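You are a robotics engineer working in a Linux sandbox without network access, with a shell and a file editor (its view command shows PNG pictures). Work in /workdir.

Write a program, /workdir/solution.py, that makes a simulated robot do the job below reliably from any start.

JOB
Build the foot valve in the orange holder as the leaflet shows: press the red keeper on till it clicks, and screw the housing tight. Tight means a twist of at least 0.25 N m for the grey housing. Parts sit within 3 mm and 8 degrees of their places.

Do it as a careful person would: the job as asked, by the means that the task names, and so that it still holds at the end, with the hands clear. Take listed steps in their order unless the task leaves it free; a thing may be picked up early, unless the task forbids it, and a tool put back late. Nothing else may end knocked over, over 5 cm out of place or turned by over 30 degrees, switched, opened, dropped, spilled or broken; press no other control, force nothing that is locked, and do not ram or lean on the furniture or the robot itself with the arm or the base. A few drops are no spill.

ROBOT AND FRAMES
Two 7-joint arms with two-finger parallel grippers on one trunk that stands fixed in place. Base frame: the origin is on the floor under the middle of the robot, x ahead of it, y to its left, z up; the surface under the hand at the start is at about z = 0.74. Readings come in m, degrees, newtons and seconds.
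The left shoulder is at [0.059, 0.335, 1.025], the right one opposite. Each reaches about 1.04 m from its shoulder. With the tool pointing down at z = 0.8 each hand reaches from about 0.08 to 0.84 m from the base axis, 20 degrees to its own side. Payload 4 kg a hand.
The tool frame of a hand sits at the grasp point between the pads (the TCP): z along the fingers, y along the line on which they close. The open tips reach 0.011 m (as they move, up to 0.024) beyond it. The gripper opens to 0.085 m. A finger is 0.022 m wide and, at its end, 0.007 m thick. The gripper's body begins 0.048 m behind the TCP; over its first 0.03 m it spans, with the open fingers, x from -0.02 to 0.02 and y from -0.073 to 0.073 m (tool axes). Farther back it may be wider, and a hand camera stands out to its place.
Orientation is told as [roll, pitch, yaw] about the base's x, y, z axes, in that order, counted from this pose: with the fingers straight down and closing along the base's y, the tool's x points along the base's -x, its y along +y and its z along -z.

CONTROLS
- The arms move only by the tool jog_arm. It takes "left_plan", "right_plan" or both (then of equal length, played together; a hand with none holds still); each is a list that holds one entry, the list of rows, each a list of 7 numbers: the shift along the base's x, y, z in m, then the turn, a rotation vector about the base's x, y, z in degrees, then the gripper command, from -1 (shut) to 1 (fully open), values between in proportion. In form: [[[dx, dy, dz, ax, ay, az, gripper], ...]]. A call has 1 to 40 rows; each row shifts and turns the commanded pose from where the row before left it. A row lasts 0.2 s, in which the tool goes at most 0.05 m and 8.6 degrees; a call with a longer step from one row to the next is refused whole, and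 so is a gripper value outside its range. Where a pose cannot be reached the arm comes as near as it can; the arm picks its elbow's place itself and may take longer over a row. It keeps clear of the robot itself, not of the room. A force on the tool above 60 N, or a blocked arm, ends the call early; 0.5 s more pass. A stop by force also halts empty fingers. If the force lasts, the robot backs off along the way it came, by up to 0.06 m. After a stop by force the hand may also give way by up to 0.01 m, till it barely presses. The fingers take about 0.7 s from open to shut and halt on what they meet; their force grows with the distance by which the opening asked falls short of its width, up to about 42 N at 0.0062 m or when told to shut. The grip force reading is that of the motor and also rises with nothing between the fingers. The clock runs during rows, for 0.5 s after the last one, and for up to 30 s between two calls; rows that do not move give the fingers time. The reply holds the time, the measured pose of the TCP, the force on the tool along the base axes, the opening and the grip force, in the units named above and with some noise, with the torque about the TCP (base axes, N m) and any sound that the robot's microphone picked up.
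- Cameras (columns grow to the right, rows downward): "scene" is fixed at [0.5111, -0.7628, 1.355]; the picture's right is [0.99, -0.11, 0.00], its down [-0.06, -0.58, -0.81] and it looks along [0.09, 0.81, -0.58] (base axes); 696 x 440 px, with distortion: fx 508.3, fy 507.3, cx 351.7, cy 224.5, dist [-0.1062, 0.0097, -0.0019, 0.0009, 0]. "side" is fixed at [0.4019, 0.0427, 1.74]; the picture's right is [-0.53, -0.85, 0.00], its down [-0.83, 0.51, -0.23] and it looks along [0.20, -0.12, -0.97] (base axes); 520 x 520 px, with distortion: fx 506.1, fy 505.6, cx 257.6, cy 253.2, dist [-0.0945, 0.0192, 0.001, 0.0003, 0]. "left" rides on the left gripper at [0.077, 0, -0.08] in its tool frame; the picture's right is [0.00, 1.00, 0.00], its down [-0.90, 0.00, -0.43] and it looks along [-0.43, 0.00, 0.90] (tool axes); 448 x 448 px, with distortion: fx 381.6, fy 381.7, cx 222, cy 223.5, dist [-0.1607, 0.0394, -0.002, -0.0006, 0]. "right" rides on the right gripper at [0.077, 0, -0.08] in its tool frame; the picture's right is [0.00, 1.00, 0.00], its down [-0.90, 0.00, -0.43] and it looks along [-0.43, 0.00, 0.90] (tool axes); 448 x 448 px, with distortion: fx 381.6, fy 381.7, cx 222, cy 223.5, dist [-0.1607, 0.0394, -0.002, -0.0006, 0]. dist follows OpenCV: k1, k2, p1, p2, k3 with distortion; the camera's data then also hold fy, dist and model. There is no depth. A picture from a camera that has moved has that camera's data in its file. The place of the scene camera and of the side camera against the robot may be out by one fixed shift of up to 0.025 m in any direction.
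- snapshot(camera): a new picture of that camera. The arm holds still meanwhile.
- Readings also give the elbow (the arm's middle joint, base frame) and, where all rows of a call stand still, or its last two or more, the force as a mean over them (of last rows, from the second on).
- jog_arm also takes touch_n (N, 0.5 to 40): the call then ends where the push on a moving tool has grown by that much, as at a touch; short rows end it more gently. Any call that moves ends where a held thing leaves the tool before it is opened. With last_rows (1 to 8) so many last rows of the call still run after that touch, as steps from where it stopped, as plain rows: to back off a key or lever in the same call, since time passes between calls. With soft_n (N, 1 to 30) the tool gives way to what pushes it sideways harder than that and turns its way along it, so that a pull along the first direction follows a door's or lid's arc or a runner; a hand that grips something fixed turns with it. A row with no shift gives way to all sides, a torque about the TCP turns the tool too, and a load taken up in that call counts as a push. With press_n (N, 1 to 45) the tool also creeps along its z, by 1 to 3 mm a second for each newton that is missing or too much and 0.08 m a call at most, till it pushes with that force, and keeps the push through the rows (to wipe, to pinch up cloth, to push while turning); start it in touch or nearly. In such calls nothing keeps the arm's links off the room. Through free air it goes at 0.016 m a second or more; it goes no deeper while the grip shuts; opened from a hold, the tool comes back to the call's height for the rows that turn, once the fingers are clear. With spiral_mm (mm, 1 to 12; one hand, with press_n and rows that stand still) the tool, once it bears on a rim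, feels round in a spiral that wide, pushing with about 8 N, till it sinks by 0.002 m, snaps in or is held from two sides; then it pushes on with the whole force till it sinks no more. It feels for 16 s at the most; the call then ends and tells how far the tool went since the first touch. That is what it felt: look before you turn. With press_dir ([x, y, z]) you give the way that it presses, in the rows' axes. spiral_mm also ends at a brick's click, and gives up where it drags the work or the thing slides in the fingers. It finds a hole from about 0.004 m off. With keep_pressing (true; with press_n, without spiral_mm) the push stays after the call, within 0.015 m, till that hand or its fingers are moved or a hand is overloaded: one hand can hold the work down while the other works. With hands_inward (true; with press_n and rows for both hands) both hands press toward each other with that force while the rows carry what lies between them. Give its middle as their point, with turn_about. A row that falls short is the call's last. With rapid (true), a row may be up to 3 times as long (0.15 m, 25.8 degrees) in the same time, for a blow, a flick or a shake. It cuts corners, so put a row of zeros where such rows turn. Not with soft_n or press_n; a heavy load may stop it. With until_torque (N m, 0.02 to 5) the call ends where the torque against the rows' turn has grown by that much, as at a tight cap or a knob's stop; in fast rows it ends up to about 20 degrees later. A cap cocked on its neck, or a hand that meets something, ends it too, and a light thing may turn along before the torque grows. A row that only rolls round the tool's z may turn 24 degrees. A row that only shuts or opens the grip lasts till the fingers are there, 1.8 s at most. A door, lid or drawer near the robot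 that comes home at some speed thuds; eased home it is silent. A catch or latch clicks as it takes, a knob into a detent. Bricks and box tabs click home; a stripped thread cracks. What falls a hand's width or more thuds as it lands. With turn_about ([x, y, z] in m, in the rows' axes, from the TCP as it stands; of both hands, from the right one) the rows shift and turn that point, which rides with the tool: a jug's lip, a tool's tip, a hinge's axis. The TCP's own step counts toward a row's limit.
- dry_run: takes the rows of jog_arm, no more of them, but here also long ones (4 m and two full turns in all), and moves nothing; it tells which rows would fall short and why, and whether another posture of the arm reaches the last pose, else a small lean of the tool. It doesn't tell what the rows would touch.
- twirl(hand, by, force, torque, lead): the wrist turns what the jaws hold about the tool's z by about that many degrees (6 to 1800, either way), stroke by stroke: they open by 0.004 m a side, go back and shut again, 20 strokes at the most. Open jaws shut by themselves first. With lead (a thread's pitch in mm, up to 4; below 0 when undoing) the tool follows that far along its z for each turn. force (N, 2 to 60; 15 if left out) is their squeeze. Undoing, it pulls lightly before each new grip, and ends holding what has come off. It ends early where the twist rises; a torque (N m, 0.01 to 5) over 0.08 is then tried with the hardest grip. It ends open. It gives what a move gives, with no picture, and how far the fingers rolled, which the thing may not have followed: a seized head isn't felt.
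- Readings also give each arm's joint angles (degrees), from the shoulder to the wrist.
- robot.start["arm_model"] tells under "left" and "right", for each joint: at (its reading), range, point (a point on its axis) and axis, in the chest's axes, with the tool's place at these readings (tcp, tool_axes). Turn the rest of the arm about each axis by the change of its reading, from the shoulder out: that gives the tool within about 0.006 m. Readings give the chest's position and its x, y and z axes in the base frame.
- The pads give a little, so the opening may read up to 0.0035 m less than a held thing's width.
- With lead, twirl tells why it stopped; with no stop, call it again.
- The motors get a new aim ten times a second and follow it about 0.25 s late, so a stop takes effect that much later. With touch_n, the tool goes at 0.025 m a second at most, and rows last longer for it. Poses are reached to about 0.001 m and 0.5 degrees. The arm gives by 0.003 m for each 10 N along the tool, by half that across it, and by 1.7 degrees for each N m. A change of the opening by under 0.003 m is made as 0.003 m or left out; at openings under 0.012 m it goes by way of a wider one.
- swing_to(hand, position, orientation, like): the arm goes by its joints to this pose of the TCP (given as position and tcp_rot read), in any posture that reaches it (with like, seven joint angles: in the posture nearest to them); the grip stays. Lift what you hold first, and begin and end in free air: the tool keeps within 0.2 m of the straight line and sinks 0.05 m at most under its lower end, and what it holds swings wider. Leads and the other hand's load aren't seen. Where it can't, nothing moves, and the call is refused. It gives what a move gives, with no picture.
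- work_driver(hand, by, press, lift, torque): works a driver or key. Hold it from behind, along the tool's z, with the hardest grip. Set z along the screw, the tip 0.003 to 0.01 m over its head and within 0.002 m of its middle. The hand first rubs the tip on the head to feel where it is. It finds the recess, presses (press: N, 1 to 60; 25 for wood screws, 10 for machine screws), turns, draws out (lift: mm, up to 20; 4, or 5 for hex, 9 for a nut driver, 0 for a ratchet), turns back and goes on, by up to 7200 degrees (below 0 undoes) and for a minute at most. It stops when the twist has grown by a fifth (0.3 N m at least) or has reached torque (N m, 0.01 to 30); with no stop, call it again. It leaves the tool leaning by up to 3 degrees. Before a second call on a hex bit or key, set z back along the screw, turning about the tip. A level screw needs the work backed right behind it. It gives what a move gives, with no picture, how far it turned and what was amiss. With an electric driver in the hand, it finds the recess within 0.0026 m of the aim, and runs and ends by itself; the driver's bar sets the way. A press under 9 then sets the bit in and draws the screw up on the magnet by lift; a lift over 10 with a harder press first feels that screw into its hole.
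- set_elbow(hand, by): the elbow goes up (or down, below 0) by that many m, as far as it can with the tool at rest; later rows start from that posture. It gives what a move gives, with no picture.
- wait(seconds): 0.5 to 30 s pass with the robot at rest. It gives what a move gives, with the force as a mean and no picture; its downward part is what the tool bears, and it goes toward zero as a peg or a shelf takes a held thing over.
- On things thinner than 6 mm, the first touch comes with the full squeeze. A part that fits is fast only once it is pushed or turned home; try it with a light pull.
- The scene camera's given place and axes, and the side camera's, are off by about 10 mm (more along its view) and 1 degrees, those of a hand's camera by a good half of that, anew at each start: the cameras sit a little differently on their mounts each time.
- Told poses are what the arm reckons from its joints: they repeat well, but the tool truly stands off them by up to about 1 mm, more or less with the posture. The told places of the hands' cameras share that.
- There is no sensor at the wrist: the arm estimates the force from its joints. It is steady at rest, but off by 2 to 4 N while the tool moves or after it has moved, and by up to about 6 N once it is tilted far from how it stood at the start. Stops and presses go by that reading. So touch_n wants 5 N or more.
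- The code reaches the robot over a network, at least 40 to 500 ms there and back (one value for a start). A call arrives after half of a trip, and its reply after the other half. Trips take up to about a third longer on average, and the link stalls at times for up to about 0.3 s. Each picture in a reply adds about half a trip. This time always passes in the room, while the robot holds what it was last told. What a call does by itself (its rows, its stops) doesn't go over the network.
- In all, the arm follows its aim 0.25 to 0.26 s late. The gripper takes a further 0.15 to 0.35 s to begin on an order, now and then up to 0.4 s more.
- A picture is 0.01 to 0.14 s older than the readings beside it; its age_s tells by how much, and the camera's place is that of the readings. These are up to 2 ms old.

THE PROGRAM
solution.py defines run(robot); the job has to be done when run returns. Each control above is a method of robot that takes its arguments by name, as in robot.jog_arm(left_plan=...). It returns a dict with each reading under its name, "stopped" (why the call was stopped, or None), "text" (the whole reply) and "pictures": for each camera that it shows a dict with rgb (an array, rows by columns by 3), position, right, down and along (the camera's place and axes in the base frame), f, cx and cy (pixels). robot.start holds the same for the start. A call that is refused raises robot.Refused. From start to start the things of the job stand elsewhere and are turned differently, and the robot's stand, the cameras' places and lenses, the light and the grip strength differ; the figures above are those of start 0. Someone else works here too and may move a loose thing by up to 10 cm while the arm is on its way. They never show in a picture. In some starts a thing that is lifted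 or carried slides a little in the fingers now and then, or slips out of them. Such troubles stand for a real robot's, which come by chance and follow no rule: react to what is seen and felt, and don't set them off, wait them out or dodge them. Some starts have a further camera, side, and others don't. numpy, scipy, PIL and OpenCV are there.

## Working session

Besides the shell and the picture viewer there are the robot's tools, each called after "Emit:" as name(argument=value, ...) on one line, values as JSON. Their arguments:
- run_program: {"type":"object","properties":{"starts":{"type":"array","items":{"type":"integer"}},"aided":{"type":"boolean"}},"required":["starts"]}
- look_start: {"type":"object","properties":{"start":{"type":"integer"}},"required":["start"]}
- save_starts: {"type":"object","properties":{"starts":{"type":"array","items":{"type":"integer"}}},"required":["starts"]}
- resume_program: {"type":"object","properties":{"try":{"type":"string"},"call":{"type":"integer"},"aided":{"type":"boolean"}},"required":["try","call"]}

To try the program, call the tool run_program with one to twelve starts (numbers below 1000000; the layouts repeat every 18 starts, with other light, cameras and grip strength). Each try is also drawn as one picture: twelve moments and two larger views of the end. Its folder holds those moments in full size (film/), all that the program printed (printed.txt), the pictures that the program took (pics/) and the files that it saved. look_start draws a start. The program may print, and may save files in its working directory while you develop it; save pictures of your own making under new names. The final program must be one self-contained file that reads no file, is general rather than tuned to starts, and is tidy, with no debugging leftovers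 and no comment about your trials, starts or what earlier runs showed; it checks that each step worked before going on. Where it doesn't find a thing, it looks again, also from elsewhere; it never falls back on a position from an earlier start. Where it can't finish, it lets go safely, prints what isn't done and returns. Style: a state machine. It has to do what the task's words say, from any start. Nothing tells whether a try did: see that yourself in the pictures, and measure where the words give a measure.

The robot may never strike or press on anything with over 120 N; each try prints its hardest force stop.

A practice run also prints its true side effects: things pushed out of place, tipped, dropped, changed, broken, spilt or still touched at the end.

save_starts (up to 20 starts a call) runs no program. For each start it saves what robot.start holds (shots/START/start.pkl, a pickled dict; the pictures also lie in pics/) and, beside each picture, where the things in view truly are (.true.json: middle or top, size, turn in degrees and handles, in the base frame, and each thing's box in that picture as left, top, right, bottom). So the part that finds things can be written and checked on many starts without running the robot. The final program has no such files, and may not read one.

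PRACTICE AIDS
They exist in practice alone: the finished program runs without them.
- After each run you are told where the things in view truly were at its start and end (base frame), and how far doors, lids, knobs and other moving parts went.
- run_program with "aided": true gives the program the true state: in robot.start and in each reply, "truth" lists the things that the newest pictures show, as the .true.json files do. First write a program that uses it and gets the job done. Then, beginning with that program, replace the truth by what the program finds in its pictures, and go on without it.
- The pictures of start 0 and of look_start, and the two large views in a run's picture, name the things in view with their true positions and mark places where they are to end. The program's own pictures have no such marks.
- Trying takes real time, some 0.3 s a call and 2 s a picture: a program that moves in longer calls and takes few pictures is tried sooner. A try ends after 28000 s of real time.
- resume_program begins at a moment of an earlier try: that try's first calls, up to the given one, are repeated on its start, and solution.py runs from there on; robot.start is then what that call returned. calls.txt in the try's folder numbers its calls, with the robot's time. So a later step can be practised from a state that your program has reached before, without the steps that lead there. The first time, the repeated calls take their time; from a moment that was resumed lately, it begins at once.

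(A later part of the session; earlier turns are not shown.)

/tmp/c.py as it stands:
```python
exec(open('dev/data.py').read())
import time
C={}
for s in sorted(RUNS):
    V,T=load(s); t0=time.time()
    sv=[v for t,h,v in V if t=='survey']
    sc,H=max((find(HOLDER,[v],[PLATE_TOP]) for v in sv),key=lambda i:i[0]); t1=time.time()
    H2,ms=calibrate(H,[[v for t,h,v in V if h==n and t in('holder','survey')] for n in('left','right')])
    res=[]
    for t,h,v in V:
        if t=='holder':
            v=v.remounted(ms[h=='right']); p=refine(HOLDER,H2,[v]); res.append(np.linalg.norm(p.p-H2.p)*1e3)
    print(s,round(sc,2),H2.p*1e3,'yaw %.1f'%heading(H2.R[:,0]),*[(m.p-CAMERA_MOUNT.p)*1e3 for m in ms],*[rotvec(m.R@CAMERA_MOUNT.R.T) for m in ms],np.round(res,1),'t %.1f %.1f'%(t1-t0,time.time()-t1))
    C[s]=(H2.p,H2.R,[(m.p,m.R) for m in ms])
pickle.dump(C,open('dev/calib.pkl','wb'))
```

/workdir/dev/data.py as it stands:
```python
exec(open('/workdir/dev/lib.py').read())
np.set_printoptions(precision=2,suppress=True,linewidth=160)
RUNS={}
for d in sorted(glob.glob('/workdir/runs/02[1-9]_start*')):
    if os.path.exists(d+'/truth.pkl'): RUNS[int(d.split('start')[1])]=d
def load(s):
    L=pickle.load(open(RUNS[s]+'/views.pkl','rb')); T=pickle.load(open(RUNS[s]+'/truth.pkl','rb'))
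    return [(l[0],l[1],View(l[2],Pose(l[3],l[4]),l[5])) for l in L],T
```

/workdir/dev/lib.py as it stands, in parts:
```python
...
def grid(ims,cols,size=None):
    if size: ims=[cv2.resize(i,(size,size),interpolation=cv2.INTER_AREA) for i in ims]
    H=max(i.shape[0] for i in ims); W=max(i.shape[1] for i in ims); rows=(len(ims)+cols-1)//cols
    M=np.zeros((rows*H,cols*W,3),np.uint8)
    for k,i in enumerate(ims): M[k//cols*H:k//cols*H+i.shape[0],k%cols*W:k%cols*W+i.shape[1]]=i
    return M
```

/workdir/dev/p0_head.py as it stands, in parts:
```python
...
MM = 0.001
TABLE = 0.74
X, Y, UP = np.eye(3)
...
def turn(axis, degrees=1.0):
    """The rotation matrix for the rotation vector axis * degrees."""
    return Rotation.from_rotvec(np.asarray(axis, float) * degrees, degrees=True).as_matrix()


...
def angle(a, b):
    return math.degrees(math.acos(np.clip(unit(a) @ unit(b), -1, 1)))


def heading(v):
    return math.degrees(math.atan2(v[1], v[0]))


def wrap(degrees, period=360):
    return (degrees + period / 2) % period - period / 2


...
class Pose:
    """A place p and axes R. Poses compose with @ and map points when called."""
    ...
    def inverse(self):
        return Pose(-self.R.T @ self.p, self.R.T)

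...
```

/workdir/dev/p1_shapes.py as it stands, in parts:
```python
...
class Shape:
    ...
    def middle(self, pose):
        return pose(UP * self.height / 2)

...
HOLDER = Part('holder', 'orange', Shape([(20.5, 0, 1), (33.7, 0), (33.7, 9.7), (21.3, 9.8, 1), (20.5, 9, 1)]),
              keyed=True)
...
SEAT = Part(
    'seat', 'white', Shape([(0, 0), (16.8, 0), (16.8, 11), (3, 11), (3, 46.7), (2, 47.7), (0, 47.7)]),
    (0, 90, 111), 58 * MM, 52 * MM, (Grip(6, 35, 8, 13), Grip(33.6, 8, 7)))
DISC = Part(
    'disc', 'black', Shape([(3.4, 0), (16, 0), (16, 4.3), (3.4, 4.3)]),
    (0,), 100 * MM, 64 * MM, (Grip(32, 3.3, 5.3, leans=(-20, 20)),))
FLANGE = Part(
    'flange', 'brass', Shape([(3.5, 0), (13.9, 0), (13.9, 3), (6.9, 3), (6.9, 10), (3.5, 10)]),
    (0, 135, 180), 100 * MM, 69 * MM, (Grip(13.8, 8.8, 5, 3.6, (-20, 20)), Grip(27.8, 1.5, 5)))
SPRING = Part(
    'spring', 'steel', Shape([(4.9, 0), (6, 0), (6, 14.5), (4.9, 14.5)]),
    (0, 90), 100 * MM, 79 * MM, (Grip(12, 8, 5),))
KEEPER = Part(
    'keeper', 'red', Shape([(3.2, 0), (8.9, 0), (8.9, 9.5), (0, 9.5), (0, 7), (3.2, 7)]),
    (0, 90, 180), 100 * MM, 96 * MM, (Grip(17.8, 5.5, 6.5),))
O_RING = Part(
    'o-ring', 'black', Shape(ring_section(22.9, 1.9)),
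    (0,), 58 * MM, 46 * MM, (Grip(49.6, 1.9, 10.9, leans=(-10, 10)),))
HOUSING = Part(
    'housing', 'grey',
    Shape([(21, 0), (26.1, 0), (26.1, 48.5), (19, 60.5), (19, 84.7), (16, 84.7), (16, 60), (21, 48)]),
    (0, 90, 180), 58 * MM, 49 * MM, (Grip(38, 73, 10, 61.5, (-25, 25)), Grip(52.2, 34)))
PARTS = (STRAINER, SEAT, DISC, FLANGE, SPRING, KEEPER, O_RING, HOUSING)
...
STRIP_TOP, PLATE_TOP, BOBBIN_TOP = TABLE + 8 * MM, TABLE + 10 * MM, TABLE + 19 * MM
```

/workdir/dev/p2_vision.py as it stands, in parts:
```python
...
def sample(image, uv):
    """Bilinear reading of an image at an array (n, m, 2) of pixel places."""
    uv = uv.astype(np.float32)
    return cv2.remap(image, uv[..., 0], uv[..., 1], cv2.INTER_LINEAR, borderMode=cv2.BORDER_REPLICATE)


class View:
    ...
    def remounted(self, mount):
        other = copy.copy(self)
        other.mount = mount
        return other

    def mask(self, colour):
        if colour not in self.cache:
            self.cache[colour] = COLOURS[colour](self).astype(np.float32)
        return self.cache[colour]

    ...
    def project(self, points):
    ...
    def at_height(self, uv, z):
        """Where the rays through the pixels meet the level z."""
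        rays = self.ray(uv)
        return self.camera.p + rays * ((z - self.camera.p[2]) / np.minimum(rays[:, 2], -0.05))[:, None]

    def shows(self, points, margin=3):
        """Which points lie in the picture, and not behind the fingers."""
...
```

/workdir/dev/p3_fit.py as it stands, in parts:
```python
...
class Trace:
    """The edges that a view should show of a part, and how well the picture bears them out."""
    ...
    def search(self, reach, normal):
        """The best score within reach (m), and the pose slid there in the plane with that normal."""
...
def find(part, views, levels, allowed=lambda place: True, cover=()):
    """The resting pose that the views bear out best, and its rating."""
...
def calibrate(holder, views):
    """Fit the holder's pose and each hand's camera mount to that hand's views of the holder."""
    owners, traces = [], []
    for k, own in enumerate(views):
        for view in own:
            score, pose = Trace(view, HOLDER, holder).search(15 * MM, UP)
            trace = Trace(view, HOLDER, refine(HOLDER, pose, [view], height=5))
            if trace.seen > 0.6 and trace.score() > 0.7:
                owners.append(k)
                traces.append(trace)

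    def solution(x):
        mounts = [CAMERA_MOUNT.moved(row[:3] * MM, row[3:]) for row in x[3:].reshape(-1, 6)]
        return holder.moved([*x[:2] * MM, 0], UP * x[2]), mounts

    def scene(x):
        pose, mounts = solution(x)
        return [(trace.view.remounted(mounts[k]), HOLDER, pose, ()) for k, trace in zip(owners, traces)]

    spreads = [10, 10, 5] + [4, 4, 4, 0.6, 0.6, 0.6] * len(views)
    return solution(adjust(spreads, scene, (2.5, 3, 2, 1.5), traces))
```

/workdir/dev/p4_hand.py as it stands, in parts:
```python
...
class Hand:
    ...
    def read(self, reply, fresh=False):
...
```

```bash
cd /workdir; python3 - <<'E'
s=open('dev/p3_fit.py').read()
s=s.replace('''            score, pose = Trace(view, HOLDER, holder).search(15 * MM, UP)
''','''            pose = holder
            for reach in (30 * MM, 6 * MM):
                pose = Trace(view, HOLDER, pose).search(reach, UP)[1]
''').replace("[4, 4, 4, 0.6, 0.6, 0.6]","[6, 6, 6, 0.6, 0.6, 0.6]")
s+='''def find_leaflet(views):
    """The middle of the line on which the leaflet stands, with x pointing to its back; or None."""
    rim = [np.zeros((0, 3))]
    for view in views:
        paper = cv2.morphologyEx((view.mask('white') > 0.5).astype(np.uint8), cv2.MORPH_CLOSE, np.ones((5, 5)))
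        for outline in cv2.findContours(paper, cv2.RETR_EXTERNAL, cv2.CHAIN_APPROX_NONE)[0]:
            if cv2.contourArea(outline) > 2500:
                uv = outline[:, 0]
                points = view.at_height(uv, TABLE)
                behind = sample(paper, view.project(points + 6 * MM * X)[None])[0] > 0
                rim.append(points[behind & view.shows(points, 8) & (points[:, 0] > 0.5)])
    rim, best = np.vstack(rim), (100, None)
    for yaw in range(-45, 46) if len(rim) else ():
        axes = turn(UP, yaw)
        depth, across = (rim @ axes[:, :2]).T
        for front in np.arange(depth.min(), depth.max(), 3 * MM):
            line = across[np.abs(depth - front) < 4 * MM]
            if len(line) > best[0]:
                best = len(line), Pose(axes @ [front, np.percentile(line, [1, 99]).mean(), TABLE], axes)
    return best[1]


'''
open('dev/p3_fit.py','w').write(s)
E
python3 /tmp/c.py | cut -c1-200 | sed -n '7p;9p;12p;13p'
cat >> dev/data.py <<'E'
CAL=pickle.load(open('/workdir/dev/calib.pkl','rb'))
def cload(s):
    V,T=load(s); p,R,ms=CAL[s]
    return [(t,h,v.remounted(Pose(*ms[h=='right']))) for t,h,v in V],T,Pose(p,R)
def tname(T,part): return [n for n in T if n.endswith(part.name)][0]
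E
cat > /tmp/f.py <<'E'
exec(open('dev/data.py').read())
import time
LEV=[TABLE,STRIP_TOP,BOBBIN_TOP,PLATE_TOP]
for s in (list(map(int,sys.argv[1:])) or sorted(RUNS)):
    V,T,H=cload(s); sv=[v for t,h,v in V if t=='survey']; t0=time.time()
    Lf=find_leaflet(sv); tl=[t for n,t in T.items() if 'leaflet' in n]
    print(s,'leaflet',Lf.p,round(heading(Lf.R[:,0])),[(t['centre'],t['yaw']+90) for t in tl],'%.1f'%(time.time()-t0))
    def allowed(p):
        q=Lf.inverse()(p); return q[0]<0 or abs(q[1])>.33
    for part in PARTS:
        n=tname(T,part); c=np.array(T[n]['centre']); o=''
        for views in (sv,[v for t,h,v in V if t==n]):
            t0=time.time(); sc,p=find(part,views,LEV,allowed)
            if p is None: o+=f' | NONE({len(views)})'; continue
            e=(part.shape.middle(p)-c)*1e3; tilt=angle(p.axis,UP); da=wrap(heading(p.axis)-T[n]['yaw']) if tilt>45 else (wrap(heading(p.R[:,0])-30-T[n]['yaw'],60) if part.keyed else 0)
            bad=np.abs(e).max()>2 or abs(tilt-T[n]['tilt'])>5 and part is not SPRING or abs(wrap(da,180))>3
            o+=f' | {sc:.2f} {np.round(e,1)} tilt {tilt:.0f} da {da:.0f} {time.time()-t0:.1f}s'+(' BAD' if bad else '')
        print('   %-9s'%part.name,o,flush=True)
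E
python3 /tmp/f.py 18 19 20 21 22 23 24 > /tmp/o1 & python3 /tmp/f.py 25 26 28 30 31 32 33 34 >/tmp/o2; wait; cat /tmp/o1 /tmp/o2
```

```text
24 1.12 [668.82  50.29 750.  ] yaw -0.3 [-5.02  3.05 -6.48] [-0.6   4.41 -1.73] [-0.81  0.67 -0.27] [-0.12 -0.07  0.21] [0.2 2.  1.1 1.3 0.8 0.5 0.3 0.9 0.1 0.4] t 0.3 1.0
26 1.15 [618.1  149.89 750.  ] yaw -0.3 [  3.41   1.18 -12.1 ] [-5.85 -1.9   3.82] [ 0.49 -0.22 -0.78] [-0.21  0.22  0.65] [0.8 1.3 1.7 0.4 1.2 0.2 0.4 0.7 0.2 0.3] t 0.9 1.1
31 1.21 [517.94  -0.06 750.  ] yaw -0.0 [-1.67  1.56 10.26] [ 4.71  2.79 -2.4 ] [-0.44  0.22 -0.27] [-0.29  0.19  0.07] [0.1 0.4 0.2 0.3 0.3 1.5 0.8 1.7 1.1 1.1] t 0.9 1.1
32 1.19 [618.28 150.25 750.  ] yaw -0.6 [-8.45  1.29  2.08] [1.63 0.24 6.78] [0.13 0.26 0.3 ] [-0.82  0.14  2.35] [0.3 0.2 0.3 0.2 0.1 1.1 0.2 0.8 1.5 0.5] t 0.6 1.1
18 leaflet [ 0.89 -0.02  0.74] 10 [([0.977, -0.006, 0.873], 10.0)] 0.1
   strainer   | 0.97 [ 0.7 -0.6 -0.2] tilt 0 da -2 4.2s | 0.92 [ 0.5 -0.8 -0.3] tilt 0 da -1 1.4s
   seat       | 1.06 [ 0.9 -0.8 -0.1] tilt 0 da 0 4.3s | 1.04 [ 0.8 -0.4 -0.1] tilt 0 da 0 0.7s
   disc       | 1.00 [ 0.5 -1.1  0.1] tilt 0 da 0 1.7s | 1.05 [ 0.2 -0.4  0.1] tilt 0 da 0 0.3s
   flange     | 0.92 [ 5.9 -0.6 -7.6] tilt 135 da 90 1.8s BAD | 1.01 [ 0.6 -0.9 -9. ] tilt 180 da -28 0.7s BAD
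   spring     | 0.80 [0.1 0.5 0.3] tilt 0 da 0 3.2s | 0.89 [-0.1 -0.3  0.3] tilt 0 da 0 0.6s
   keeper     | 1.33 [ 0.8 -0.6 -0.2] tilt 0 da 0 1.7s | 1.29 [ 0.4 -0.4 -0.2] tilt 0 da 0 0.5s
   o-ring     | 0.53 [ -83.6 -291.9   -9.1] tilt 0 da 0 1.7s BAD | 1.03 [-0.1  0.4 -0.1] tilt 0 da 0 0.4s
   housing    | 1.15 [0.2 0.1 0.1] tilt 90 da -0 4.9s | 1.16 [ 0.1 -0.2  0.1] tilt 90 da -0 0.9s
19 leaflet [ 0.74 -0.04  0.74] -3 [([0.83, -0.041, 0.873], -2.0)] 0.1
   strainer   | 0.91 [ 0.2 -0.5 -0.3] tilt 0 da 3 2.2s BAD | 0.93 [-0.  -0.5 -0.2] tilt 0 da -2 1.6s
   seat       | 1.05 [ 0.3 -0.4 -0.1] tilt 0 da 0 4.1s | 0.98 [ 0.1  0.3 -0.2] tilt 0 da 0 0.8s
   disc       | 1.06 [ 1.3 -0.8  0.2] tilt 0 da 0 1.5s | 1.10 [ 0.7 -0.3  0.1] tilt 0 da 0 0.4s
   flange     | 0.88 [ 1.2 -0.6 -9. ] tilt 180 da 49 2.6s BAD | 0.79 [-0.1 -0.4 -9. ] tilt 180 da -120 0.9s BAD
   spring     | 0.84 [-0.1 -0.2  0.3] tilt 0 da 0 3.2s | 0.85 [-0.3 -0.6  0.3] tilt 0 da 0 0.9s
   keeper     | 1.22 [ 0.3 -0.3 -0.3] tilt 0 da 0 2.3s | 1.25 [ 0.3 -0.3 -0.3] tilt 0 da 0 0.6s
   o-ring     | 0.95 [ 1.1 -0.4 -0.1] tilt 0 da 0 1.6s | 1.17 [ 0.1 -0.5 -0.1] tilt 0 da 0 0.4s
   housing    | 1.15 [ 0.7 -0.2  0.1] tilt 90 da -1 3.3s | 1.06 [ 0.6 -0.4  0.1] tilt 90 da 0 0.8s
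20 leaflet [0.78 0.03 0.74] -10 [([0.871, 0.01, 0.873], -10.0)] 0.1
   strainer   | 1.00 [-0.2 -0.3 -0.2] tilt 0 da -7 2.2s BAD | 0.99 [ 0.4 -0.2 -0.2] tilt 0 da 2 1.4s
   seat       | 0.99 [-0.1 -0.5 -0.1] tilt 0 da 0 3.7s | 0.96 [-0.1 -0.6 -0.1] tilt 0 da 0 0.8s
   disc       | 1.04 [-0.1  0.2  0.2] tilt 0 da 0 1.3s | 1.09 [0.2 0.3 0.2] tilt 0 da 0 0.3s
   flange     | 0.97 [ 1.  -0.3 -9. ] tilt 180 da 34 2.4s BAD | 0.92 [ 1.  -0.5 -9. ] tilt 180 da 31 0.7s BAD
   spring     | 0.80 [ 0.4 -0.1  0.2] tilt 0 da 0 3.1s | 0.86 [-0.3  0.   0.3] tilt 0 da 0 0.8s
   keeper     | 1.27 [-0.7 -0.2 -0.3] tilt 0 da 0 1.9s | 1.28 [-0.4 -0.2 -0.2] tilt 0 da 0 0.4s
   o-ring     | 0.91 [-0.3  0.3 -0.1] tilt 0 da 0 1.8s | 1.11 [-0.   0.4 -0.1] tilt 0 da 0 0.4s
   housing    | 1.03 [0.  0.6 0.1] tilt 90 da 0 4.4s | 0.97 [-0.   0.6  0.1] tilt 90 da 0 0.8s
21 leaflet [0.77 0.01 0.74] -2 [([0.86, 0.003, 0.873], -2.0)] 0.1
   strainer   | 0.94 [-0.5  0.4 -0.2] tilt 0 da 0 4.1s | 0.96 [-0.3  0.5 -0.2] tilt 0 da -1 1.4s
   seat       | 1.01 [ 0.   0.2 -0.1] tilt 0 da 0 4.3s | 0.94 [-0.3  0.  -0.1] tilt 0 da 0 1.3s
   disc       | 1.10 [-0.4  1.   0.1] tilt 0 da 0 2.0s | 1.09 [-0.4  0.8  0.1] tilt 0 da 0 0.4s
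   flange     | 0.87 [-0.4  0.3 -9. ] tilt 180 da 33 2.2s BAD | 0.84 [ 0.1  0.4 -9. ] tilt 180 da 92 0.8s BAD
   spring     | 0.86 [0.4 1.1 0.3] tilt 0 da 0 3.1s | 0.91 [-0.2  0.4  0.3] tilt 0 da 0 0.5s
   keeper     | 1.29 [-0.4  0.6 -0.3] tilt 0 da 0 2.0s | 1.23 [-0.5  0.6 -0.3] tilt 0 da 0 0.6s
   o-ring     | 0.45 [-112.4  -88.9  -11.1] tilt 0 da 0 1.2s BAD | 1.12 [-0.7  0.9 -0.1] tilt 0 da 0 0.4s
   housing    | 1.23 [-0.3  1.   0.1] tilt 90 da 0 4.7s | 1.16 [-0.4  0.5  0.1] tilt 90 da 0 0.8s
22 leaflet [0.84 0.08 0.74] -16 [([0.932, 0.059, 0.873], -16.0)] 0.1
   strainer   | 1.01 [-0.6  0.5 -0.2] tilt 0 da -4 2.2s BAD | 1.02 [-0.7  1.  -0.3] tilt 0 da 1 2.2s
   seat       | 0.97 [ 0.6  0.4 -0.1] tilt 0 da 0 3.2s | 0.91 [-0.4  0.8 -0.1] tilt 0 da 0 0.7s
   disc       | 1.01 [ 0.4 -0.1  0.1] tilt 0 da 0 1.7s | 1.13 [ 0.2 -0.3  0.1] tilt 0 da 0 0.4s
   flange     | 0.79 [ 5.  -0.9 -7.6] tilt 135 da 87 2.6s BAD | 0.93 [-0.6  0.6 -0. ] tilt 0 da 0 0.8s
   spring     | 0.79 [-0.1  0.3  0.3] tilt 0 da 0 2.9s | 0.87 [-0.3  0.1  0.3] tilt 0 da 0 0.8s
   keeper     | 1.26 [-0.2  1.1 -0.2] tilt 0 da 0 1.6s | 1.29 [-0.5  1.3 -0.3] tilt 0 da 0 0.4s
   o-ring     | 0.72 [ 0.3 -0.4 -0.1] tilt 0 da 0 1.3s | 1.12 [-0.1 -0.3 -0.1] tilt 0 da 0 0.4s
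   housing    | 1.00 [0.6 0.7 0.1] tilt 90 da -0 4.7s | 0.99 [-0.1  0.5  0.1] tilt 90 da -0 0.9s
23 leaflet [0.81 0.1  0.74] 1 [([0.907, 0.097, 0.873], 2.0)] 0.1
   strainer   | 1.01 [ 0.2  0.3 -0.2] tilt 0 da 0 2.4s | 1.00 [ 0.4  0.4 -0.2] tilt 0 da 1 2.4s
   seat       | 1.01 [-0.2  0.2 -0.1] tilt 0 da 0 3.1s | 0.93 [-0.2 -0.2 -0.1] tilt 0 da 0 1.3s
   disc       | 1.04 [0.5 0.4 0.1] tilt 0 da 0 1.8s | 1.12 [0.5 0.3 0.1] tilt 0 da 0 0.4s
   flange     | 0.83 [-0.1 -0.1 -9. ] tilt 180 da -28 2.4s BAD | 0.88 [ 0.3 -0.2 -9. ] tilt 180 da 36 0.8s BAD
   spring     | 0.96 [ 0.2  0.8 11.2] tilt 0 da 0 3.1s BAD | 0.96 [-1.3  0.7 -7.7] tilt 0 da 0 0.4s BAD
   keeper     | 1.30 [ 0.  -0.1 -0.3] tilt 0 da 0 2.0s | 1.32 [ 0.2  3.6 -9.2] tilt 0 da 0 0.2s BAD
   o-ring     | 0.96 [ 0.4  0.7 -0.1] tilt 0 da 0 1.4s | 1.16 [ 0.   0.7 -0.1] tilt 0 da 0 0.4s
   housing    | 1.14 [0.  0.2 0.1] tilt 90 da -1 4.2s | 1.08 [-0.1  0.3  0.1] tilt 90 da -0 0.9s
24 leaflet [0.91 0.07 0.74] 2 [([1.001, 0.08, 0.873], 2.0)] 0.1
   strainer   | 0.92 [ 0.1 -0.1 -0.3] tilt 0 da 3 4.4s BAD | 0.99 [-0.2  0.6 -0.3] tilt 0 da -0 0.6s
   seat       | 1.02 [ 0.2  0.5 -0.1] tilt 0 da 0 3.9s | 1.03 [ 1.1  0.3 -0.2] tilt 0 da 0 0.3s
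   disc       | 1.01 [ 2.4 -0.8  0.1] tilt 0 da 0 1.8s BAD | 1.21 [-1.4  0.3 -8.8] tilt 0 da 0 0.1s BAD
   flange     | 0.93 [ 6.  -1.4 -7.6] tilt 135 da 93 2.4s BAD | 1.01 [ 1.1  0.  -9. ] tilt 180 da -53 0.7s BAD
   spring     | 0.70 [ 2.5 -1.3  0.3] tilt 0 da 0 2.9s BAD | 0.86 [-0.1 -0.   0.2] tilt 0 da 0 0.7s
   keeper     | 1.27 [ 0.5 -0.6 -0.2] tilt 0 da 0 1.7s | 1.31 [ 4.  -2.  -9.2] tilt 0 da 0 0.2s BAD
   o-ring     | 0.47 [-156.2 -329.4   -9.1] tilt 0 da 0 1.5s BAD | 0.98 [-0.5 -0.4 -0.1] tilt 0 da 0 0.2s
   housing    | 1.05 [ 0.9 -2.   0.1] tilt 90 da -1 4.7s BAD | 1.23 [ 1.3 -0.1  0.1] tilt 90 da -1 0.9s
25 leaflet [0.75 0.12 0.74] 8 [([0.846, 0.131, 0.873], 8.0)] 0.1
   strainer   | 0.91 [-0.1 -0.7 -0.2] tilt 0 da -0 3.4s | 0.96 [-0.2 -0.7 -0.2] tilt 0 da 1 1.6s
   seat       | 0.94 [ 0.7 -0.3 -0.1] tilt 0 da 0 2.9s | 0.90 [ 0.5 -0.1 -0.1] tilt 0 da 0 0.9s
   disc       | 0.98 [0.2 0.3 0.1] tilt 0 da 0 2.0s | 1.04 [-0.2 -0.   0.1] tilt 0 da 0 0.6s
   flange     | 0.76 [ 1.1 -0.  -9. ] tilt 180 da 99 2.8s BAD | 0.62 [-0.  -0.1  0. ] tilt 0 da 0 0.9s
   spring     | 0.61 [101.2 -89.8  -1. ] tilt 90 da 134 3.2s BAD | 0.70 [-0.1 -0.1  0.3] tilt 0 da 0 0.6s
   keeper     | 1.06 [-0.1 -0.4 -0.2] tilt 0 da 0 2.3s | 1.22 [-0.5 -0.4 -0.2] tilt 0 da 0 0.5s
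   o-ring     | 0.64 [ 0.1  0.1 -0.1] tilt 0 da 0 1.7s | 1.11 [ 0.5  0.  -0.1] tilt 0 da 0 0.5s
   housing    | 0.84 [0.3 0.2 0.1] tilt 90 da 1 4.3s | 0.91 [0.6 0.2 0.1] tilt 90 da -0 1.0s
26 leaflet [0.83 0.15 0.74] -17 [([0.916, 0.121, 0.873], -17.0)] 0.1
   strainer   | 0.94 [ 0.7 -1.1 -0.3] tilt 0 da 0 4.5s | 0.94 [-0.3 -1.1 -0.2] tilt 0 da 1 1.5s
   seat       | 1.01 [ 1.4 -0.  -0.1] tilt 0 da 0 3.5s | 0.93 [ 1.1 -0.7 -0.1] tilt 0 da 0 0.7s
   disc       | 1.12 [ 0.7 -0.1  0.2] tilt 0 da 0 1.4s | 1.12 [ 0.2 -1.1  0.2] tilt 0 da 0 0.5s
   flange     | 0.94 [ 5.1 -0.3 -7.6] tilt 135 da 95 1.4s BAD | 1.02 [-0.8 -0.4  0. ] tilt 0 da 0 0.8s
   spring     | 0.61 [-0.4  1.  -0. ] tilt 90 da 87 3.3s BAD | 0.75 [-97.4 132.    0. ] tilt 90 da -65 0.8s BAD
   keeper     | 1.29 [-0.3 -0.4 -0.3] tilt 0 da 0 1.9s | 1.31 [-0.6 -0.5 -0.3] tilt 0 da 0 0.4s
   o-ring     | 0.96 [ 0.8 -0.7 -0.1] tilt 0 da 0 1.5s | 1.06 [ 0.3 -1.  -0.1] tilt 0 da 0 0.4s
   housing    | 1.00 [-0.3  0.1  0.1] tilt 90 da -0 4.1s | 1.01 [-0.3 -0.1  0.1] tilt 90 da 0 0.9s
28 leaflet [0.84 0.16 0.74] -5 [([0.934, 0.154, 0.873], -5.0)] 0.1
   strainer   | 0.91 [-1.  -0.  -0.2] tilt 0 da 12 2.2s BAD | 0.90 [-0.7 -0.3 -0.2] tilt 0 da 1 1.4s
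   seat       | 0.83 [-0.6  1.  -0.1] tilt 0 da 0 3.6s | 0.93 [-0.6  0.6 -0.1] tilt 0 da 0 0.8s
   disc       | 1.01 [-0.1  0.9  0.1] tilt 0 da 0 1.5s | 1.04 [0.1 0.  0.2] tilt 0 da 0 0.5s
   flange     | 1.02 [-0.8  0.7 -9. ] tilt 180 da 155 2.9s BAD | 1.03 [-0.8  0.2 -9. ] tilt 180 da 106 0.8s BAD
   spring     | 0.62 [-0.5  1.4  0.2] tilt 0 da 0 2.7s | 0.91 [-0.8  0.6  0.2] tilt 0 da 0 0.8s
   keeper     | 1.26 [-1.2  1.6 -0.2] tilt 0 da 0 1.7s | 1.31 [-1.   0.8 -0.2] tilt 0 da 0 0.4s
   o-ring     | 0.53 [-118.2  134.7   -9.1] tilt 0 da 0 1.0s BAD | 1.02 [ 0.3  0.1 -0.1] tilt 0 da 0 0.4s
   housing    | 0.82 [-1.5  1.9  0.1] tilt 90 da 0 3.8s | 1.01 [-0.8  1.   0.1] tilt 90 da -0 0.9s
30 leaflet [0.78 0.14 0.74] 5 [([0.877, 0.144, 0.873], 5.0)] 0.1
   strainer   | 0.90 [-0.4  0.5 -0.3] tilt 0 da 16 2.0s BAD | 0.90 [-0.1  0.6 -0.2] tilt 0 da 0 2.3s
   seat       | 0.85 [-0.6  0.6 -0.1] tilt 0 da 0 3.6s | 0.89 [-0.3  1.2 -0.1] tilt 0 da 0 0.7s
   disc       | 1.07 [-1.1  0.   0.1] tilt 0 da 0 1.6s | 1.09 [-0.7  0.4  0.1] tilt 0 da 0 0.4s
   flange     | 0.82 [ 0.4  0.8 -9. ] tilt 180 da 107 4.5s BAD | 0.82 [0.4 0.2 0. ] tilt 0 da 0 0.8s
   spring     | 0.79 [-0.5  0.8  0.3] tilt 0 da 0 3.1s | 0.82 [-0.7  0.7  0.3] tilt 0 da 0 0.7s
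   keeper     | 1.09 [-0.8  0.3 -0.2] tilt 0 da 0 1.7s | 1.27 [-0.8  0.3 -0.2] tilt 0 da 0 0.4s
   o-ring     | 0.96 [-0.6  0.5 -0.1] tilt 0 da 0 1.3s | 1.17 [-0.9  0.6 -0.1] tilt 0 da 0 0.5s
   housing    | 1.07 [-0.4  1.4  0.1] tilt 90 da 0 2.7s | 1.07 [-0.6  0.8  0.1] tilt 90 da -0 0.9s
31 leaflet [ 0.76 -0.07  0.74] -9 [([0.851, -0.089, 0.873], -9.0)] 0.1
   strainer   | 0.95 [ 0.1 -0.8 -0.2] tilt 0 da -1 2.3s | 0.94 [-1.3 -0.6 -0.2] tilt 0 da -2 1.5s
   seat       | 1.02 [ 0.4  0.5 -0.1] tilt 0 da 0 4.1s | 0.98 [-1.1  0.2 -0.2] tilt 0 da 0 0.8s
   disc       | 1.04 [-0.1  0.6  0.1] tilt 0 da 0 1.3s | 1.09 [-0.   0.4  0.1] tilt 0 da 0 0.4s
   flange     | 0.89 [ 0.1 -0.1 -9. ] tilt 180 da -101 2.7s BAD | 0.72 [-1.2 -0.6 -9. ] tilt 180 da -93 0.8s BAD
   spring     | 0.82 [-0.3  0.9  0.3] tilt 0 da 0 3.0s | 0.91 [-1.3  0.6  0.2] tilt 0 da 0 0.5s
   keeper     | 1.17 [-0.7  0.4 -0.2] tilt 0 da 0 2.3s | 1.22 [-1.6 -1.  -0.3] tilt 0 da 0 0.4s
   o-ring     | 0.79 [ 0.2  0.2 -0.1] tilt 0 da 0 1.3s | 1.12 [ 0.3  0.  -0.1] tilt 0 da 0 0.4s
   housing    | 1.03 [-1.1 -0.7  0.1] tilt 90 da -1 4.5s | 1.02 [-1.2 -0.6  0.1] tilt 90 da 1 1.1s
32 leaflet [0.89 0.14 0.74] -6 [([0.979, 0.129, 0.873], -6.0)] 0.1
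   strainer   | 0.94 [ 0.4 -0.1 -0.2] tilt 0 da -0 3.4s | 0.96 [ 0.2 -0.2 -0.2] tilt 0 da 0 1.5s
   seat       | 1.12 [-0.9 -0.3  7.8] tilt 0 da 0 3.8s BAD | 1.06 [ 0.5 -0.1 -0.1] tilt 0 da 0 1.3s
   disc       | 1.06 [0.5 0.7 0.1] tilt 0 da 0 1.5s | 1.10 [0.4 0.6 0.1] tilt 0 da 0 0.4s
   flange     | 0.53 [ 0.4 -0.1 -9. ] tilt 180 da 100 3.0s BAD | 1.03 [-1.2  0.3  0. ] tilt 0 da 0 0.8s
   spring     | 0.61 [-107.5 -603.3   18. ] tilt 90 da -117 2.9s BAD | 0.94 [0.6 0.3 0.3] tilt 0 da 0 0.9s
   keeper     | 0.87 [ 3.5 -3.5 -9.2] tilt 0 da 0 2.2s BAD | 1.21 [-0.5  0.3 -0.3] tilt 0 da 0 0.5s
   o-ring     | 0.47 [-203.1   -6.8  -11.1] tilt 0 da 0 1.2s BAD | 1.09 [ 0.3  0.2 -0.1] tilt 0 da 0 0.4s
   housing    | 0.92 [ 1.4 -0.3  0.1] tilt 90 da -2 5.2s | 0.98 [-0.8  0.6  0.1] tilt 90 da -3 0.8s
33 leaflet [0.81 0.13 0.74] 6 [([0.9, 0.138, 0.873], 7.0)] 0.1
   strainer   | 1.00 [-0.2  0.5 -0.2] tilt 0 da 3 3.0s BAD | 0.96 [-0.4  0.6 -0.2] tilt 0 da 2 1.5s
   seat       | 0.98 [ 0.6  0.4 -0.1] tilt 0 da 0 4.7s | 0.95 [ 0.5  0.1 -0.1] tilt 0 da 0 0.7s
   disc       | 1.16 [-0.1  0.2  0.1] tilt 0 da 0 1.7s | 1.16 [0.1 0.3 0.2] tilt 0 da 0 0.3s
   flange     | 0.84 [ 0.9 -0.8 -9. ] tilt 180 da 68 1.9s BAD | 0.97 [ 0.3 -0.2 -9. ] tilt 180 da 45 0.7s BAD
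   spring     | 0.72 [-1.1 -0.3  0.3] tilt 0 da 0 3.1s | 1.02 [0.2 0.3 0.2] tilt 0 da 0 0.5s
   keeper     | 1.23 [-1.1 -0.7 -0.2] tilt 0 da 0 2.4s | 1.25 [-0.2 -0.2 -0.3] tilt 0 da 0 0.6s
   o-ring     | 1.04 [-0.1 -0.  -0.1] tilt 0 da 0 1.8s | 1.23 [ 0.1 -0.  -0.1] tilt 0 da 0 0.4s
   housing    | 1.02 [0.6 0.3 0.1] tilt 90 da 0 5.2s | 1.07 [0.7 0.1 0.1] tilt 90 da -0 0.8s
34 leaflet [0.78 0.05 0.74] 9 [([0.876, 0.068, 0.873], 9.0)] 0.1
   strainer   | 0.98 [-0.1 -0.2 -0.3] tilt 0 da -0 2.1s | 0.93 [ 0.3 -0.2 -0.2] tilt 0 da 1 1.4s
   seat       | 0.93 [-0.9 -0.4  7.8] tilt 0 da 0 3.7s BAD | 0.85 [-1.4 -0.7 -0.1] tilt 0 da 0 1.1s
   disc       | 0.94 [ 0.1 -0.3  0.1] tilt 0 da 0 1.8s | 1.04 [ 0.4 -0.6  0.1] tilt 0 da 0 0.3s
   flange     | 0.70 [ 4.1 -1.9 -7.6] tilt 135 da 71 2.3s BAD | 0.96 [-0.9 -0.6  0. ] tilt 0 da 0 0.8s
   spring     | 0.68 [-323.8   27.9    7. ] tilt 90 da 112 3.0s BAD | 0.89 [-1.5 -0.2  0.3] tilt 0 da 0 0.6s
   keeper     | 1.24 [-1.8  0.5 -0.2] tilt 0 da 0 1.9s | 1.30 [-1.6 -0.6 -0.2] tilt 0 da 0 0.6s
   o-ring     | 0.61 [-0.3  0.4 -0.1] tilt 0 da 0 1.4s | 1.07 [-0.   0.3 -0.1] tilt 0 da 0 0.4s
   housing    | 0.93 [-1.3  0.1  0.1] tilt 90 da -1 3.4s | 0.96 [-1.4 -0.3  0.1] tilt 90 da -0 1.1s
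```

```bash
cd /workdir; cat > /tmp/m.py <<'E'
exec(open('dev/data.py').read())
part={p.name:p for p in PARTS}[sys.argv[1]]; tag=sys.argv[2]; half=int(sys.argv[3]); ims=[]
for s in sorted(RUNS):
    V,T,H=cload(s); n=tname(T,part); c=np.array(T[n]['centre'])
    vs=[v for t,h,v in V if t==(n if tag=='close' else 'survey') and v.shows(c[None],20)[0]][:2]
    for v in vs:
        uv=v.project(c); sc=110/2/half; M=np.array([[sc,0,-(uv[0]-half)*sc],[0,sc,-(uv[1]-half)*sc]])
        a=cv2.warpAffine(np.ascontiguousarray(v.rgb[...,::-1]),M,(110,110),flags=cv2.INTER_CUBIC); m=cv2.warpAffine((v.mask(part.colour)*255).astype(np.uint8),M,(110,110))
        cv2.putText(a,str(s),(2,10),0,.4,(255,0,0),1); ims.append(np.hstack([a,cv2.cvtColor(m,8)]))
cv2.imwrite(sys.argv[4],grid(ims,7))
E
python3 /tmp/m.py flange close 45 /tmp/1.png; python3 /tmp/m.py o-ring survey 40 /tmp/2.png; python3 /tmp/m.py spring survey 18 /tmp/3.png; python3 -c "
import cv2,numpy as np
cv2.imwrite('/tmp/a.png',np.vstack([cv2.imread(f'/tmp/{k}.png') for k in(1,2,3)]))"
```

```text
(no output)
```

View /tmp/a.png

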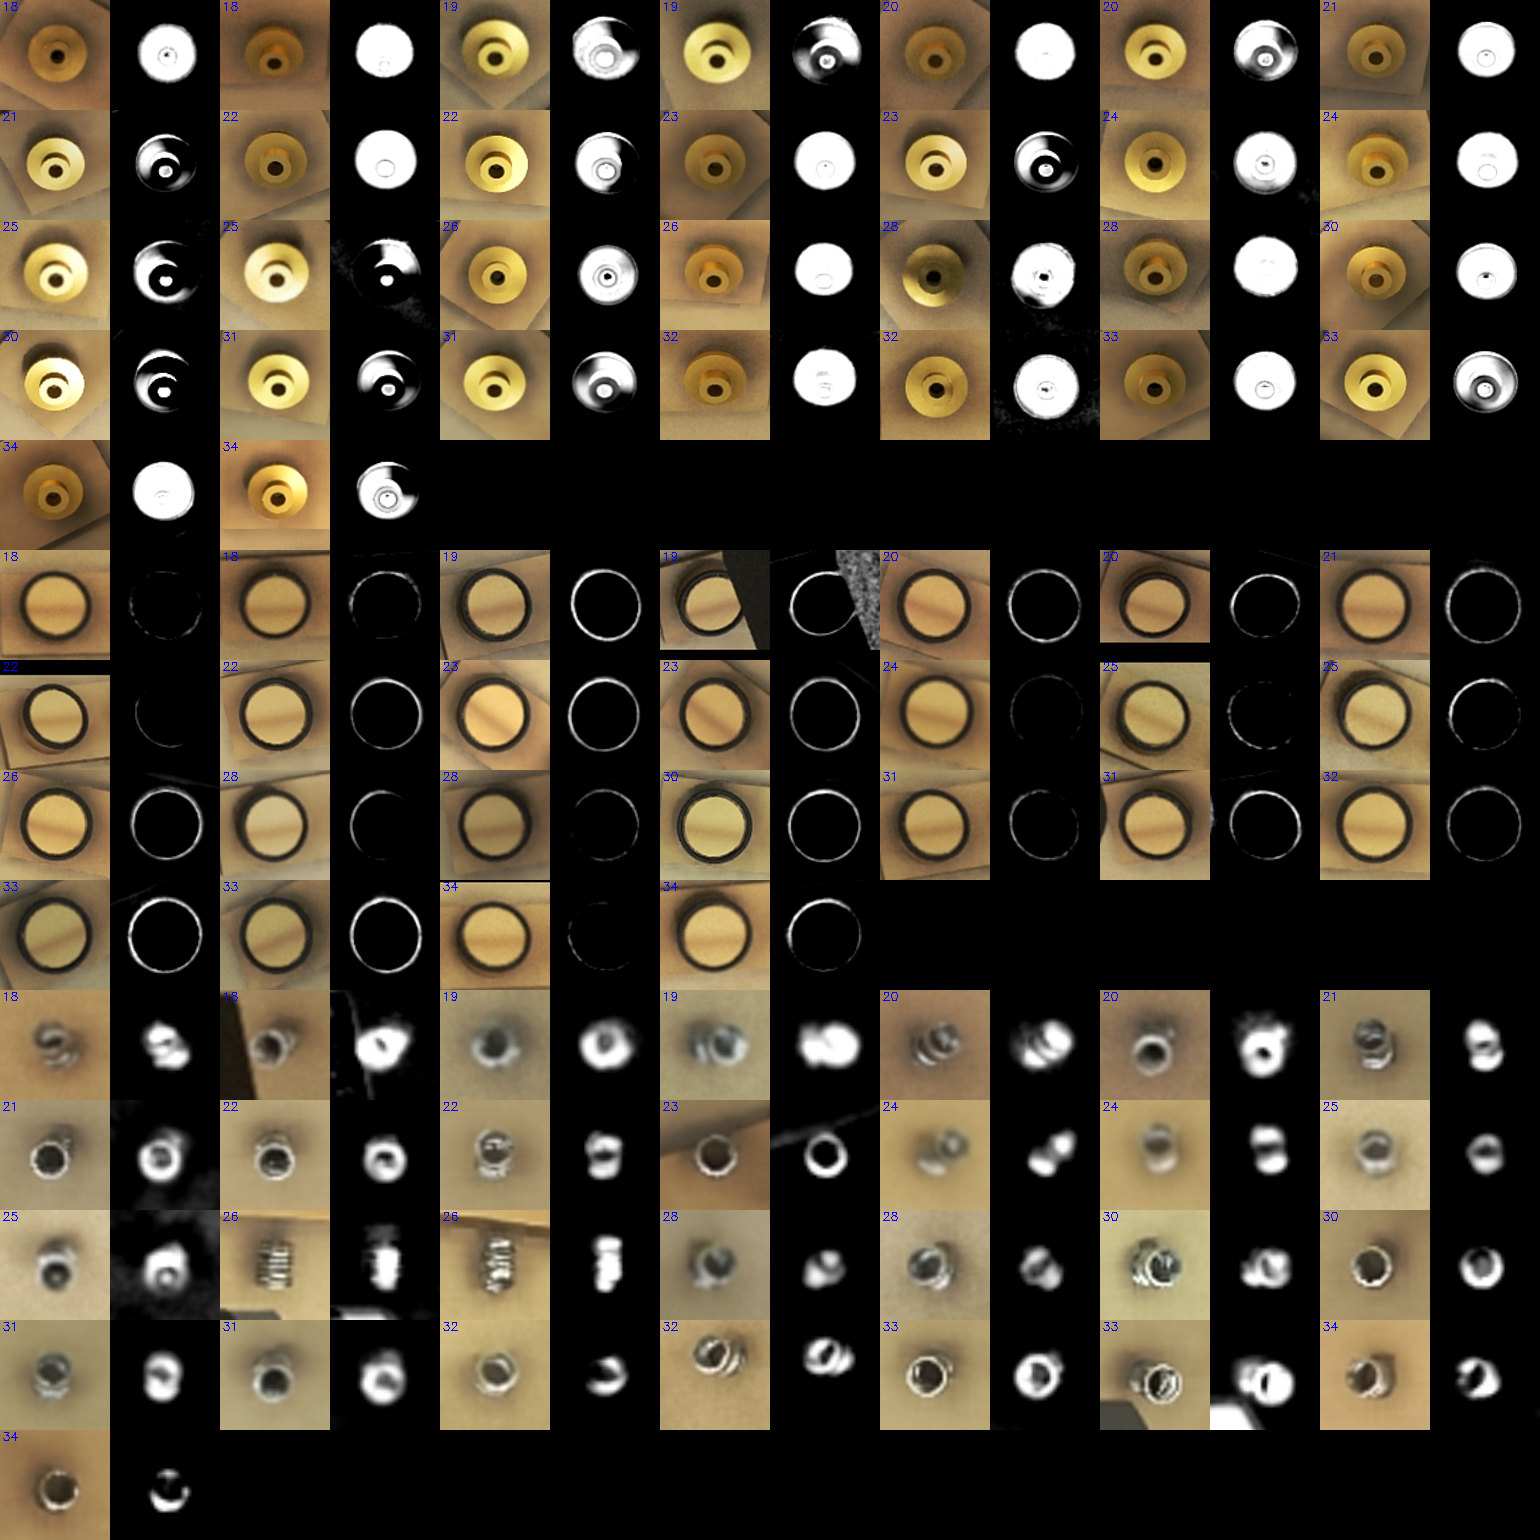

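```bash
cd /workdir; cat > /tmp/s.py <<'E'
exec(open('dev/data.py').read())
def pts(c,r0,r1,z):
    a=np.random.rand(400)*6.283; r=np.random.uniform(r0,r1,400)*MM; return np.c_[c[0]+r*np.cos(a),c[1]+r*np.sin(a),np.full(400,z)]
D={}
for s in sorted(RUNS):
    V,T,H=cload(s)
    for t,h,v in V:
        loc=v.light/cv2.resize(cv2.medianBlur(cv2.resize((v.light*100).clip(1,255).astype(np.uint8),(112,112),interpolation=cv2.INTER_AREA),31).astype(np.float32),(448,448))*100
        im=np.dstack([v.light,loc,v.cool,v.ruddy]).astype(np.float32)
        for key,part,r0,r1,z in[('ring',O_RING,22.5,23.3,.762),('ring out',O_RING,28,30,.755),('boss',O_RING,0,17,.762),('disc',DISC,6,13,.763),('disc out',DISC,20,25,.755),('flange',FLANGE,8,12,.762),('flange out',FLANGE,18,24,.755),('keeper',KEEPER,0,6,.768),('seat',SEAT,14.5,15.5,.751),('housing',HOUSING,0,14,.78)]:
            c=np.array(T[tname(T,part)]['centre']); P=pts(c,r0,r1,z)
            if v.shows(P,10).all(): D.setdefault((key,t=='survey'),[]).append(np.median(sample(im,v.project(P)[None])[0],axis=0))
for k in sorted(D):
    a=np.array(D[k]); print('%-22s'%str(k),len(a),*[n+str(np.percentile(a[:,i],[0,10,50,90,100])) for i,n in enumerate(['light','loc','cool','ruddy'])])
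a=np.array(D['flange',True]+D['flange',False]); print(a[np.argsort(a[:,2])][-25:])
E
python3 /tmp/s.py
```

```text
('boss', False)        85 light[0.69 0.82 0.96 1.05 1.16] loc[0.91 1.01 1.14 1.24 1.3 ] cool[-0.24 -0.22 -0.18 -0.16 -0.13] ruddy[0.02 0.05 0.07 0.11 0.15]
('boss', True)         31 light[0.85 0.91 1.   1.09 1.1 ] loc[1.02 1.04 1.07 1.14 1.18] cool[-0.25 -0.23 -0.19 -0.16 -0.11] ruddy[0.03 0.05 0.06 0.09 0.1 ]
('disc', False)        118 light[0.17 0.24 0.28 0.35 0.39] loc[0.27 0.31 0.37 0.42 0.45] cool[0.18 0.27 0.3  0.33 0.36] ruddy[-0.15 -0.13 -0.1  -0.08 -0.05]
('disc', True)         30 light[0.2  0.28 0.3  0.34 0.36] loc[0.26 0.31 0.35 0.37 0.38] cool[0.23 0.26 0.29 0.32 0.34] ruddy[-0.13 -0.12 -0.09 -0.07 -0.07]
('disc out', False)    101 light[0.47 0.6  0.71 0.81 0.98] loc[0.62 0.73 0.89 0.96 1.  ] cool[-0.19 -0.13 -0.06 -0.03 -0.01] ruddy[0.02 0.05 0.09 0.11 0.13]
('disc out', True)     28 light[0.58 0.69 0.74 0.8  0.83] loc[0.77 0.78 0.83 0.87 0.9 ] cool[-0.17 -0.15 -0.1  -0.05 -0.04] ruddy[0.05 0.08 0.1  0.13 0.14]
('flange', False)      107 light[0.53 0.65 0.75 1.41 1.62] loc[0.54 0.69 0.89 1.45 1.62] cool[-0.56 -0.52 -0.46 -0.21  0.32] ruddy[-0.16 -0.05  0.1   0.14  0.17]
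('flange', True)       34 light[0.65 0.72 1.09 1.44 1.56] loc[0.71 0.76 1.18 1.52 1.65] cool[-0.58 -0.55 -0.43 -0.05  0.17] ruddy[-0.13 -0.07  0.01  0.12  0.13]
('flange out', False)  88 light[0.56 0.7  0.84 0.91 1.02] loc[0.76 0.84 0.89 0.92 0.96] cool[-0.15 -0.13 -0.08 -0.05  0.  ] ruddy[0.01 0.04 0.07 0.1  0.11]
('flange out', True)   28 light[0.61 0.78 0.82 0.86 0.9 ] loc[0.74 0.84 0.87 0.89 0.91] cool[-0.19 -0.15 -0.12 -0.08 -0.06] ruddy[0.06 0.07 0.09 0.11 0.12]
('housing', False)     46 light[0.62 0.67 0.82 1.   1.26] loc[0.87 0.91 1.03 1.21 1.62] cool[0.35 0.39 0.44 0.46 0.49] ruddy[-0.23 -0.22 -0.19 -0.16 -0.15]
('housing', True)      24 light[0.66 0.72 0.85 1.04 1.1 ] loc[0.9  0.95 1.06 1.15 1.2 ] cool[0.32 0.38 0.42 0.45 0.46] ruddy[-0.21 -0.2  -0.18 -0.15 -0.14]
('keeper', False)      74 light[0.49 0.55 0.67 0.83 0.94] loc[0.59 0.64 0.73 0.89 0.94] cool[-0.54 -0.47 -0.34 -0.11 -0.04] ruddy[0.65 0.76 1.07 1.23 1.32]
('keeper', True)       33 light[0.48 0.59 0.66 0.88 1.2 ] loc[0.56 0.62 0.73 0.86 1.14] cool[-0.51 -0.46 -0.28 -0.11  0.13] ruddy[0.3  0.75 1.   1.23 1.24]
('ring', False)        74 light[0.18 0.21 0.26 0.34 0.97] loc[0.25 0.27 0.3  0.38 1.  ] cool[-0.11  0.03  0.2   0.26  0.31] ruddy[-0.12 -0.1  -0.06  0.02  0.06]
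('ring', True)         28 light[0.22 0.25 0.28 0.34 0.38] loc[0.27 0.28 0.3  0.35 0.45] cool[-0.06 -0.04  0.05  0.11  0.15] ruddy[-0.04 -0.01  0.03  0.06  0.07]
('ring out', False)    74 light[0.43 0.5  0.57 0.69 0.85] loc[0.5  0.6  0.69 0.75 0.82] cool[-0.17 -0.11 -0.03  0.    0.03] ruddy[0.01 0.02 0.06 0.09 0.1 ]
('ring out', True)     28 light[0.54 0.58 0.65 0.75 0.8 ] loc[0.64 0.66 0.72 0.77 0.81] cool[-0.14 -0.12 -0.05 -0.01 -0.  ] ruddy[0.04 0.06 0.09 0.13 0.14]
('seat', False)        81 light[0.93 1.29 1.45 1.62 1.75] loc[0.88 1.3  1.46 1.63 1.74] cool[0.15 0.27 0.32 0.36 0.39] ruddy[-0.16 -0.15 -0.12 -0.09 -0.03]
('seat', True)         33 light[1.27 1.36 1.44 1.55 1.6 ] loc[1.31 1.32 1.43 1.59 1.64] cool[0.21 0.26 0.32 0.33 0.35] ruddy[-0.15 -0.13 -0.11 -0.08 -0.07]
[[ 1.08  1.04 -0.3   0.02]
 [ 1.27  1.43 -0.28 -0.03]
 [ 1.5   1.62 -0.27 -0.06]
 [ 1.35  1.53 -0.26 -0.02]
 [ 1.48  1.49 -0.22 -0.04]
 [ 1.49  1.48 -0.22 -0.06]
 [ 1.3   1.51 -0.21 -0.04]
 [ 1.44  1.58 -0.2  -0.08]
 [ 1.31  1.24 -0.2  -0.04]
 [ 1.18  1.2  -0.19 -0.04]
 [ 1.56  1.65 -0.18 -0.05]
 [ 1.45  1.44 -0.18 -0.05]
 [ 1.16  1.14 -0.18 -0.03]
 [ 1.53  1.53 -0.14 -0.08]
 [ 1.36  1.38 -0.12 -0.06]
 [ 1.35  1.38 -0.09 -0.04]
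 [ 1.17  1.23 -0.08 -0.02]
 [ 1.45  1.52 -0.04 -0.05]
 [ 1.47  1.53 -0.03 -0.13]
 [ 1.3   1.36  0.07 -0.1 ]
 [ 1.5   1.57  0.09 -0.08]
 [ 1.53  1.38  0.09 -0.16]
 [ 1.43  1.4   0.17 -0.11]
 [ 1.58  1.51  0.19 -0.15]
 [ 1.62  1.59  0.32 -0.13]]
```

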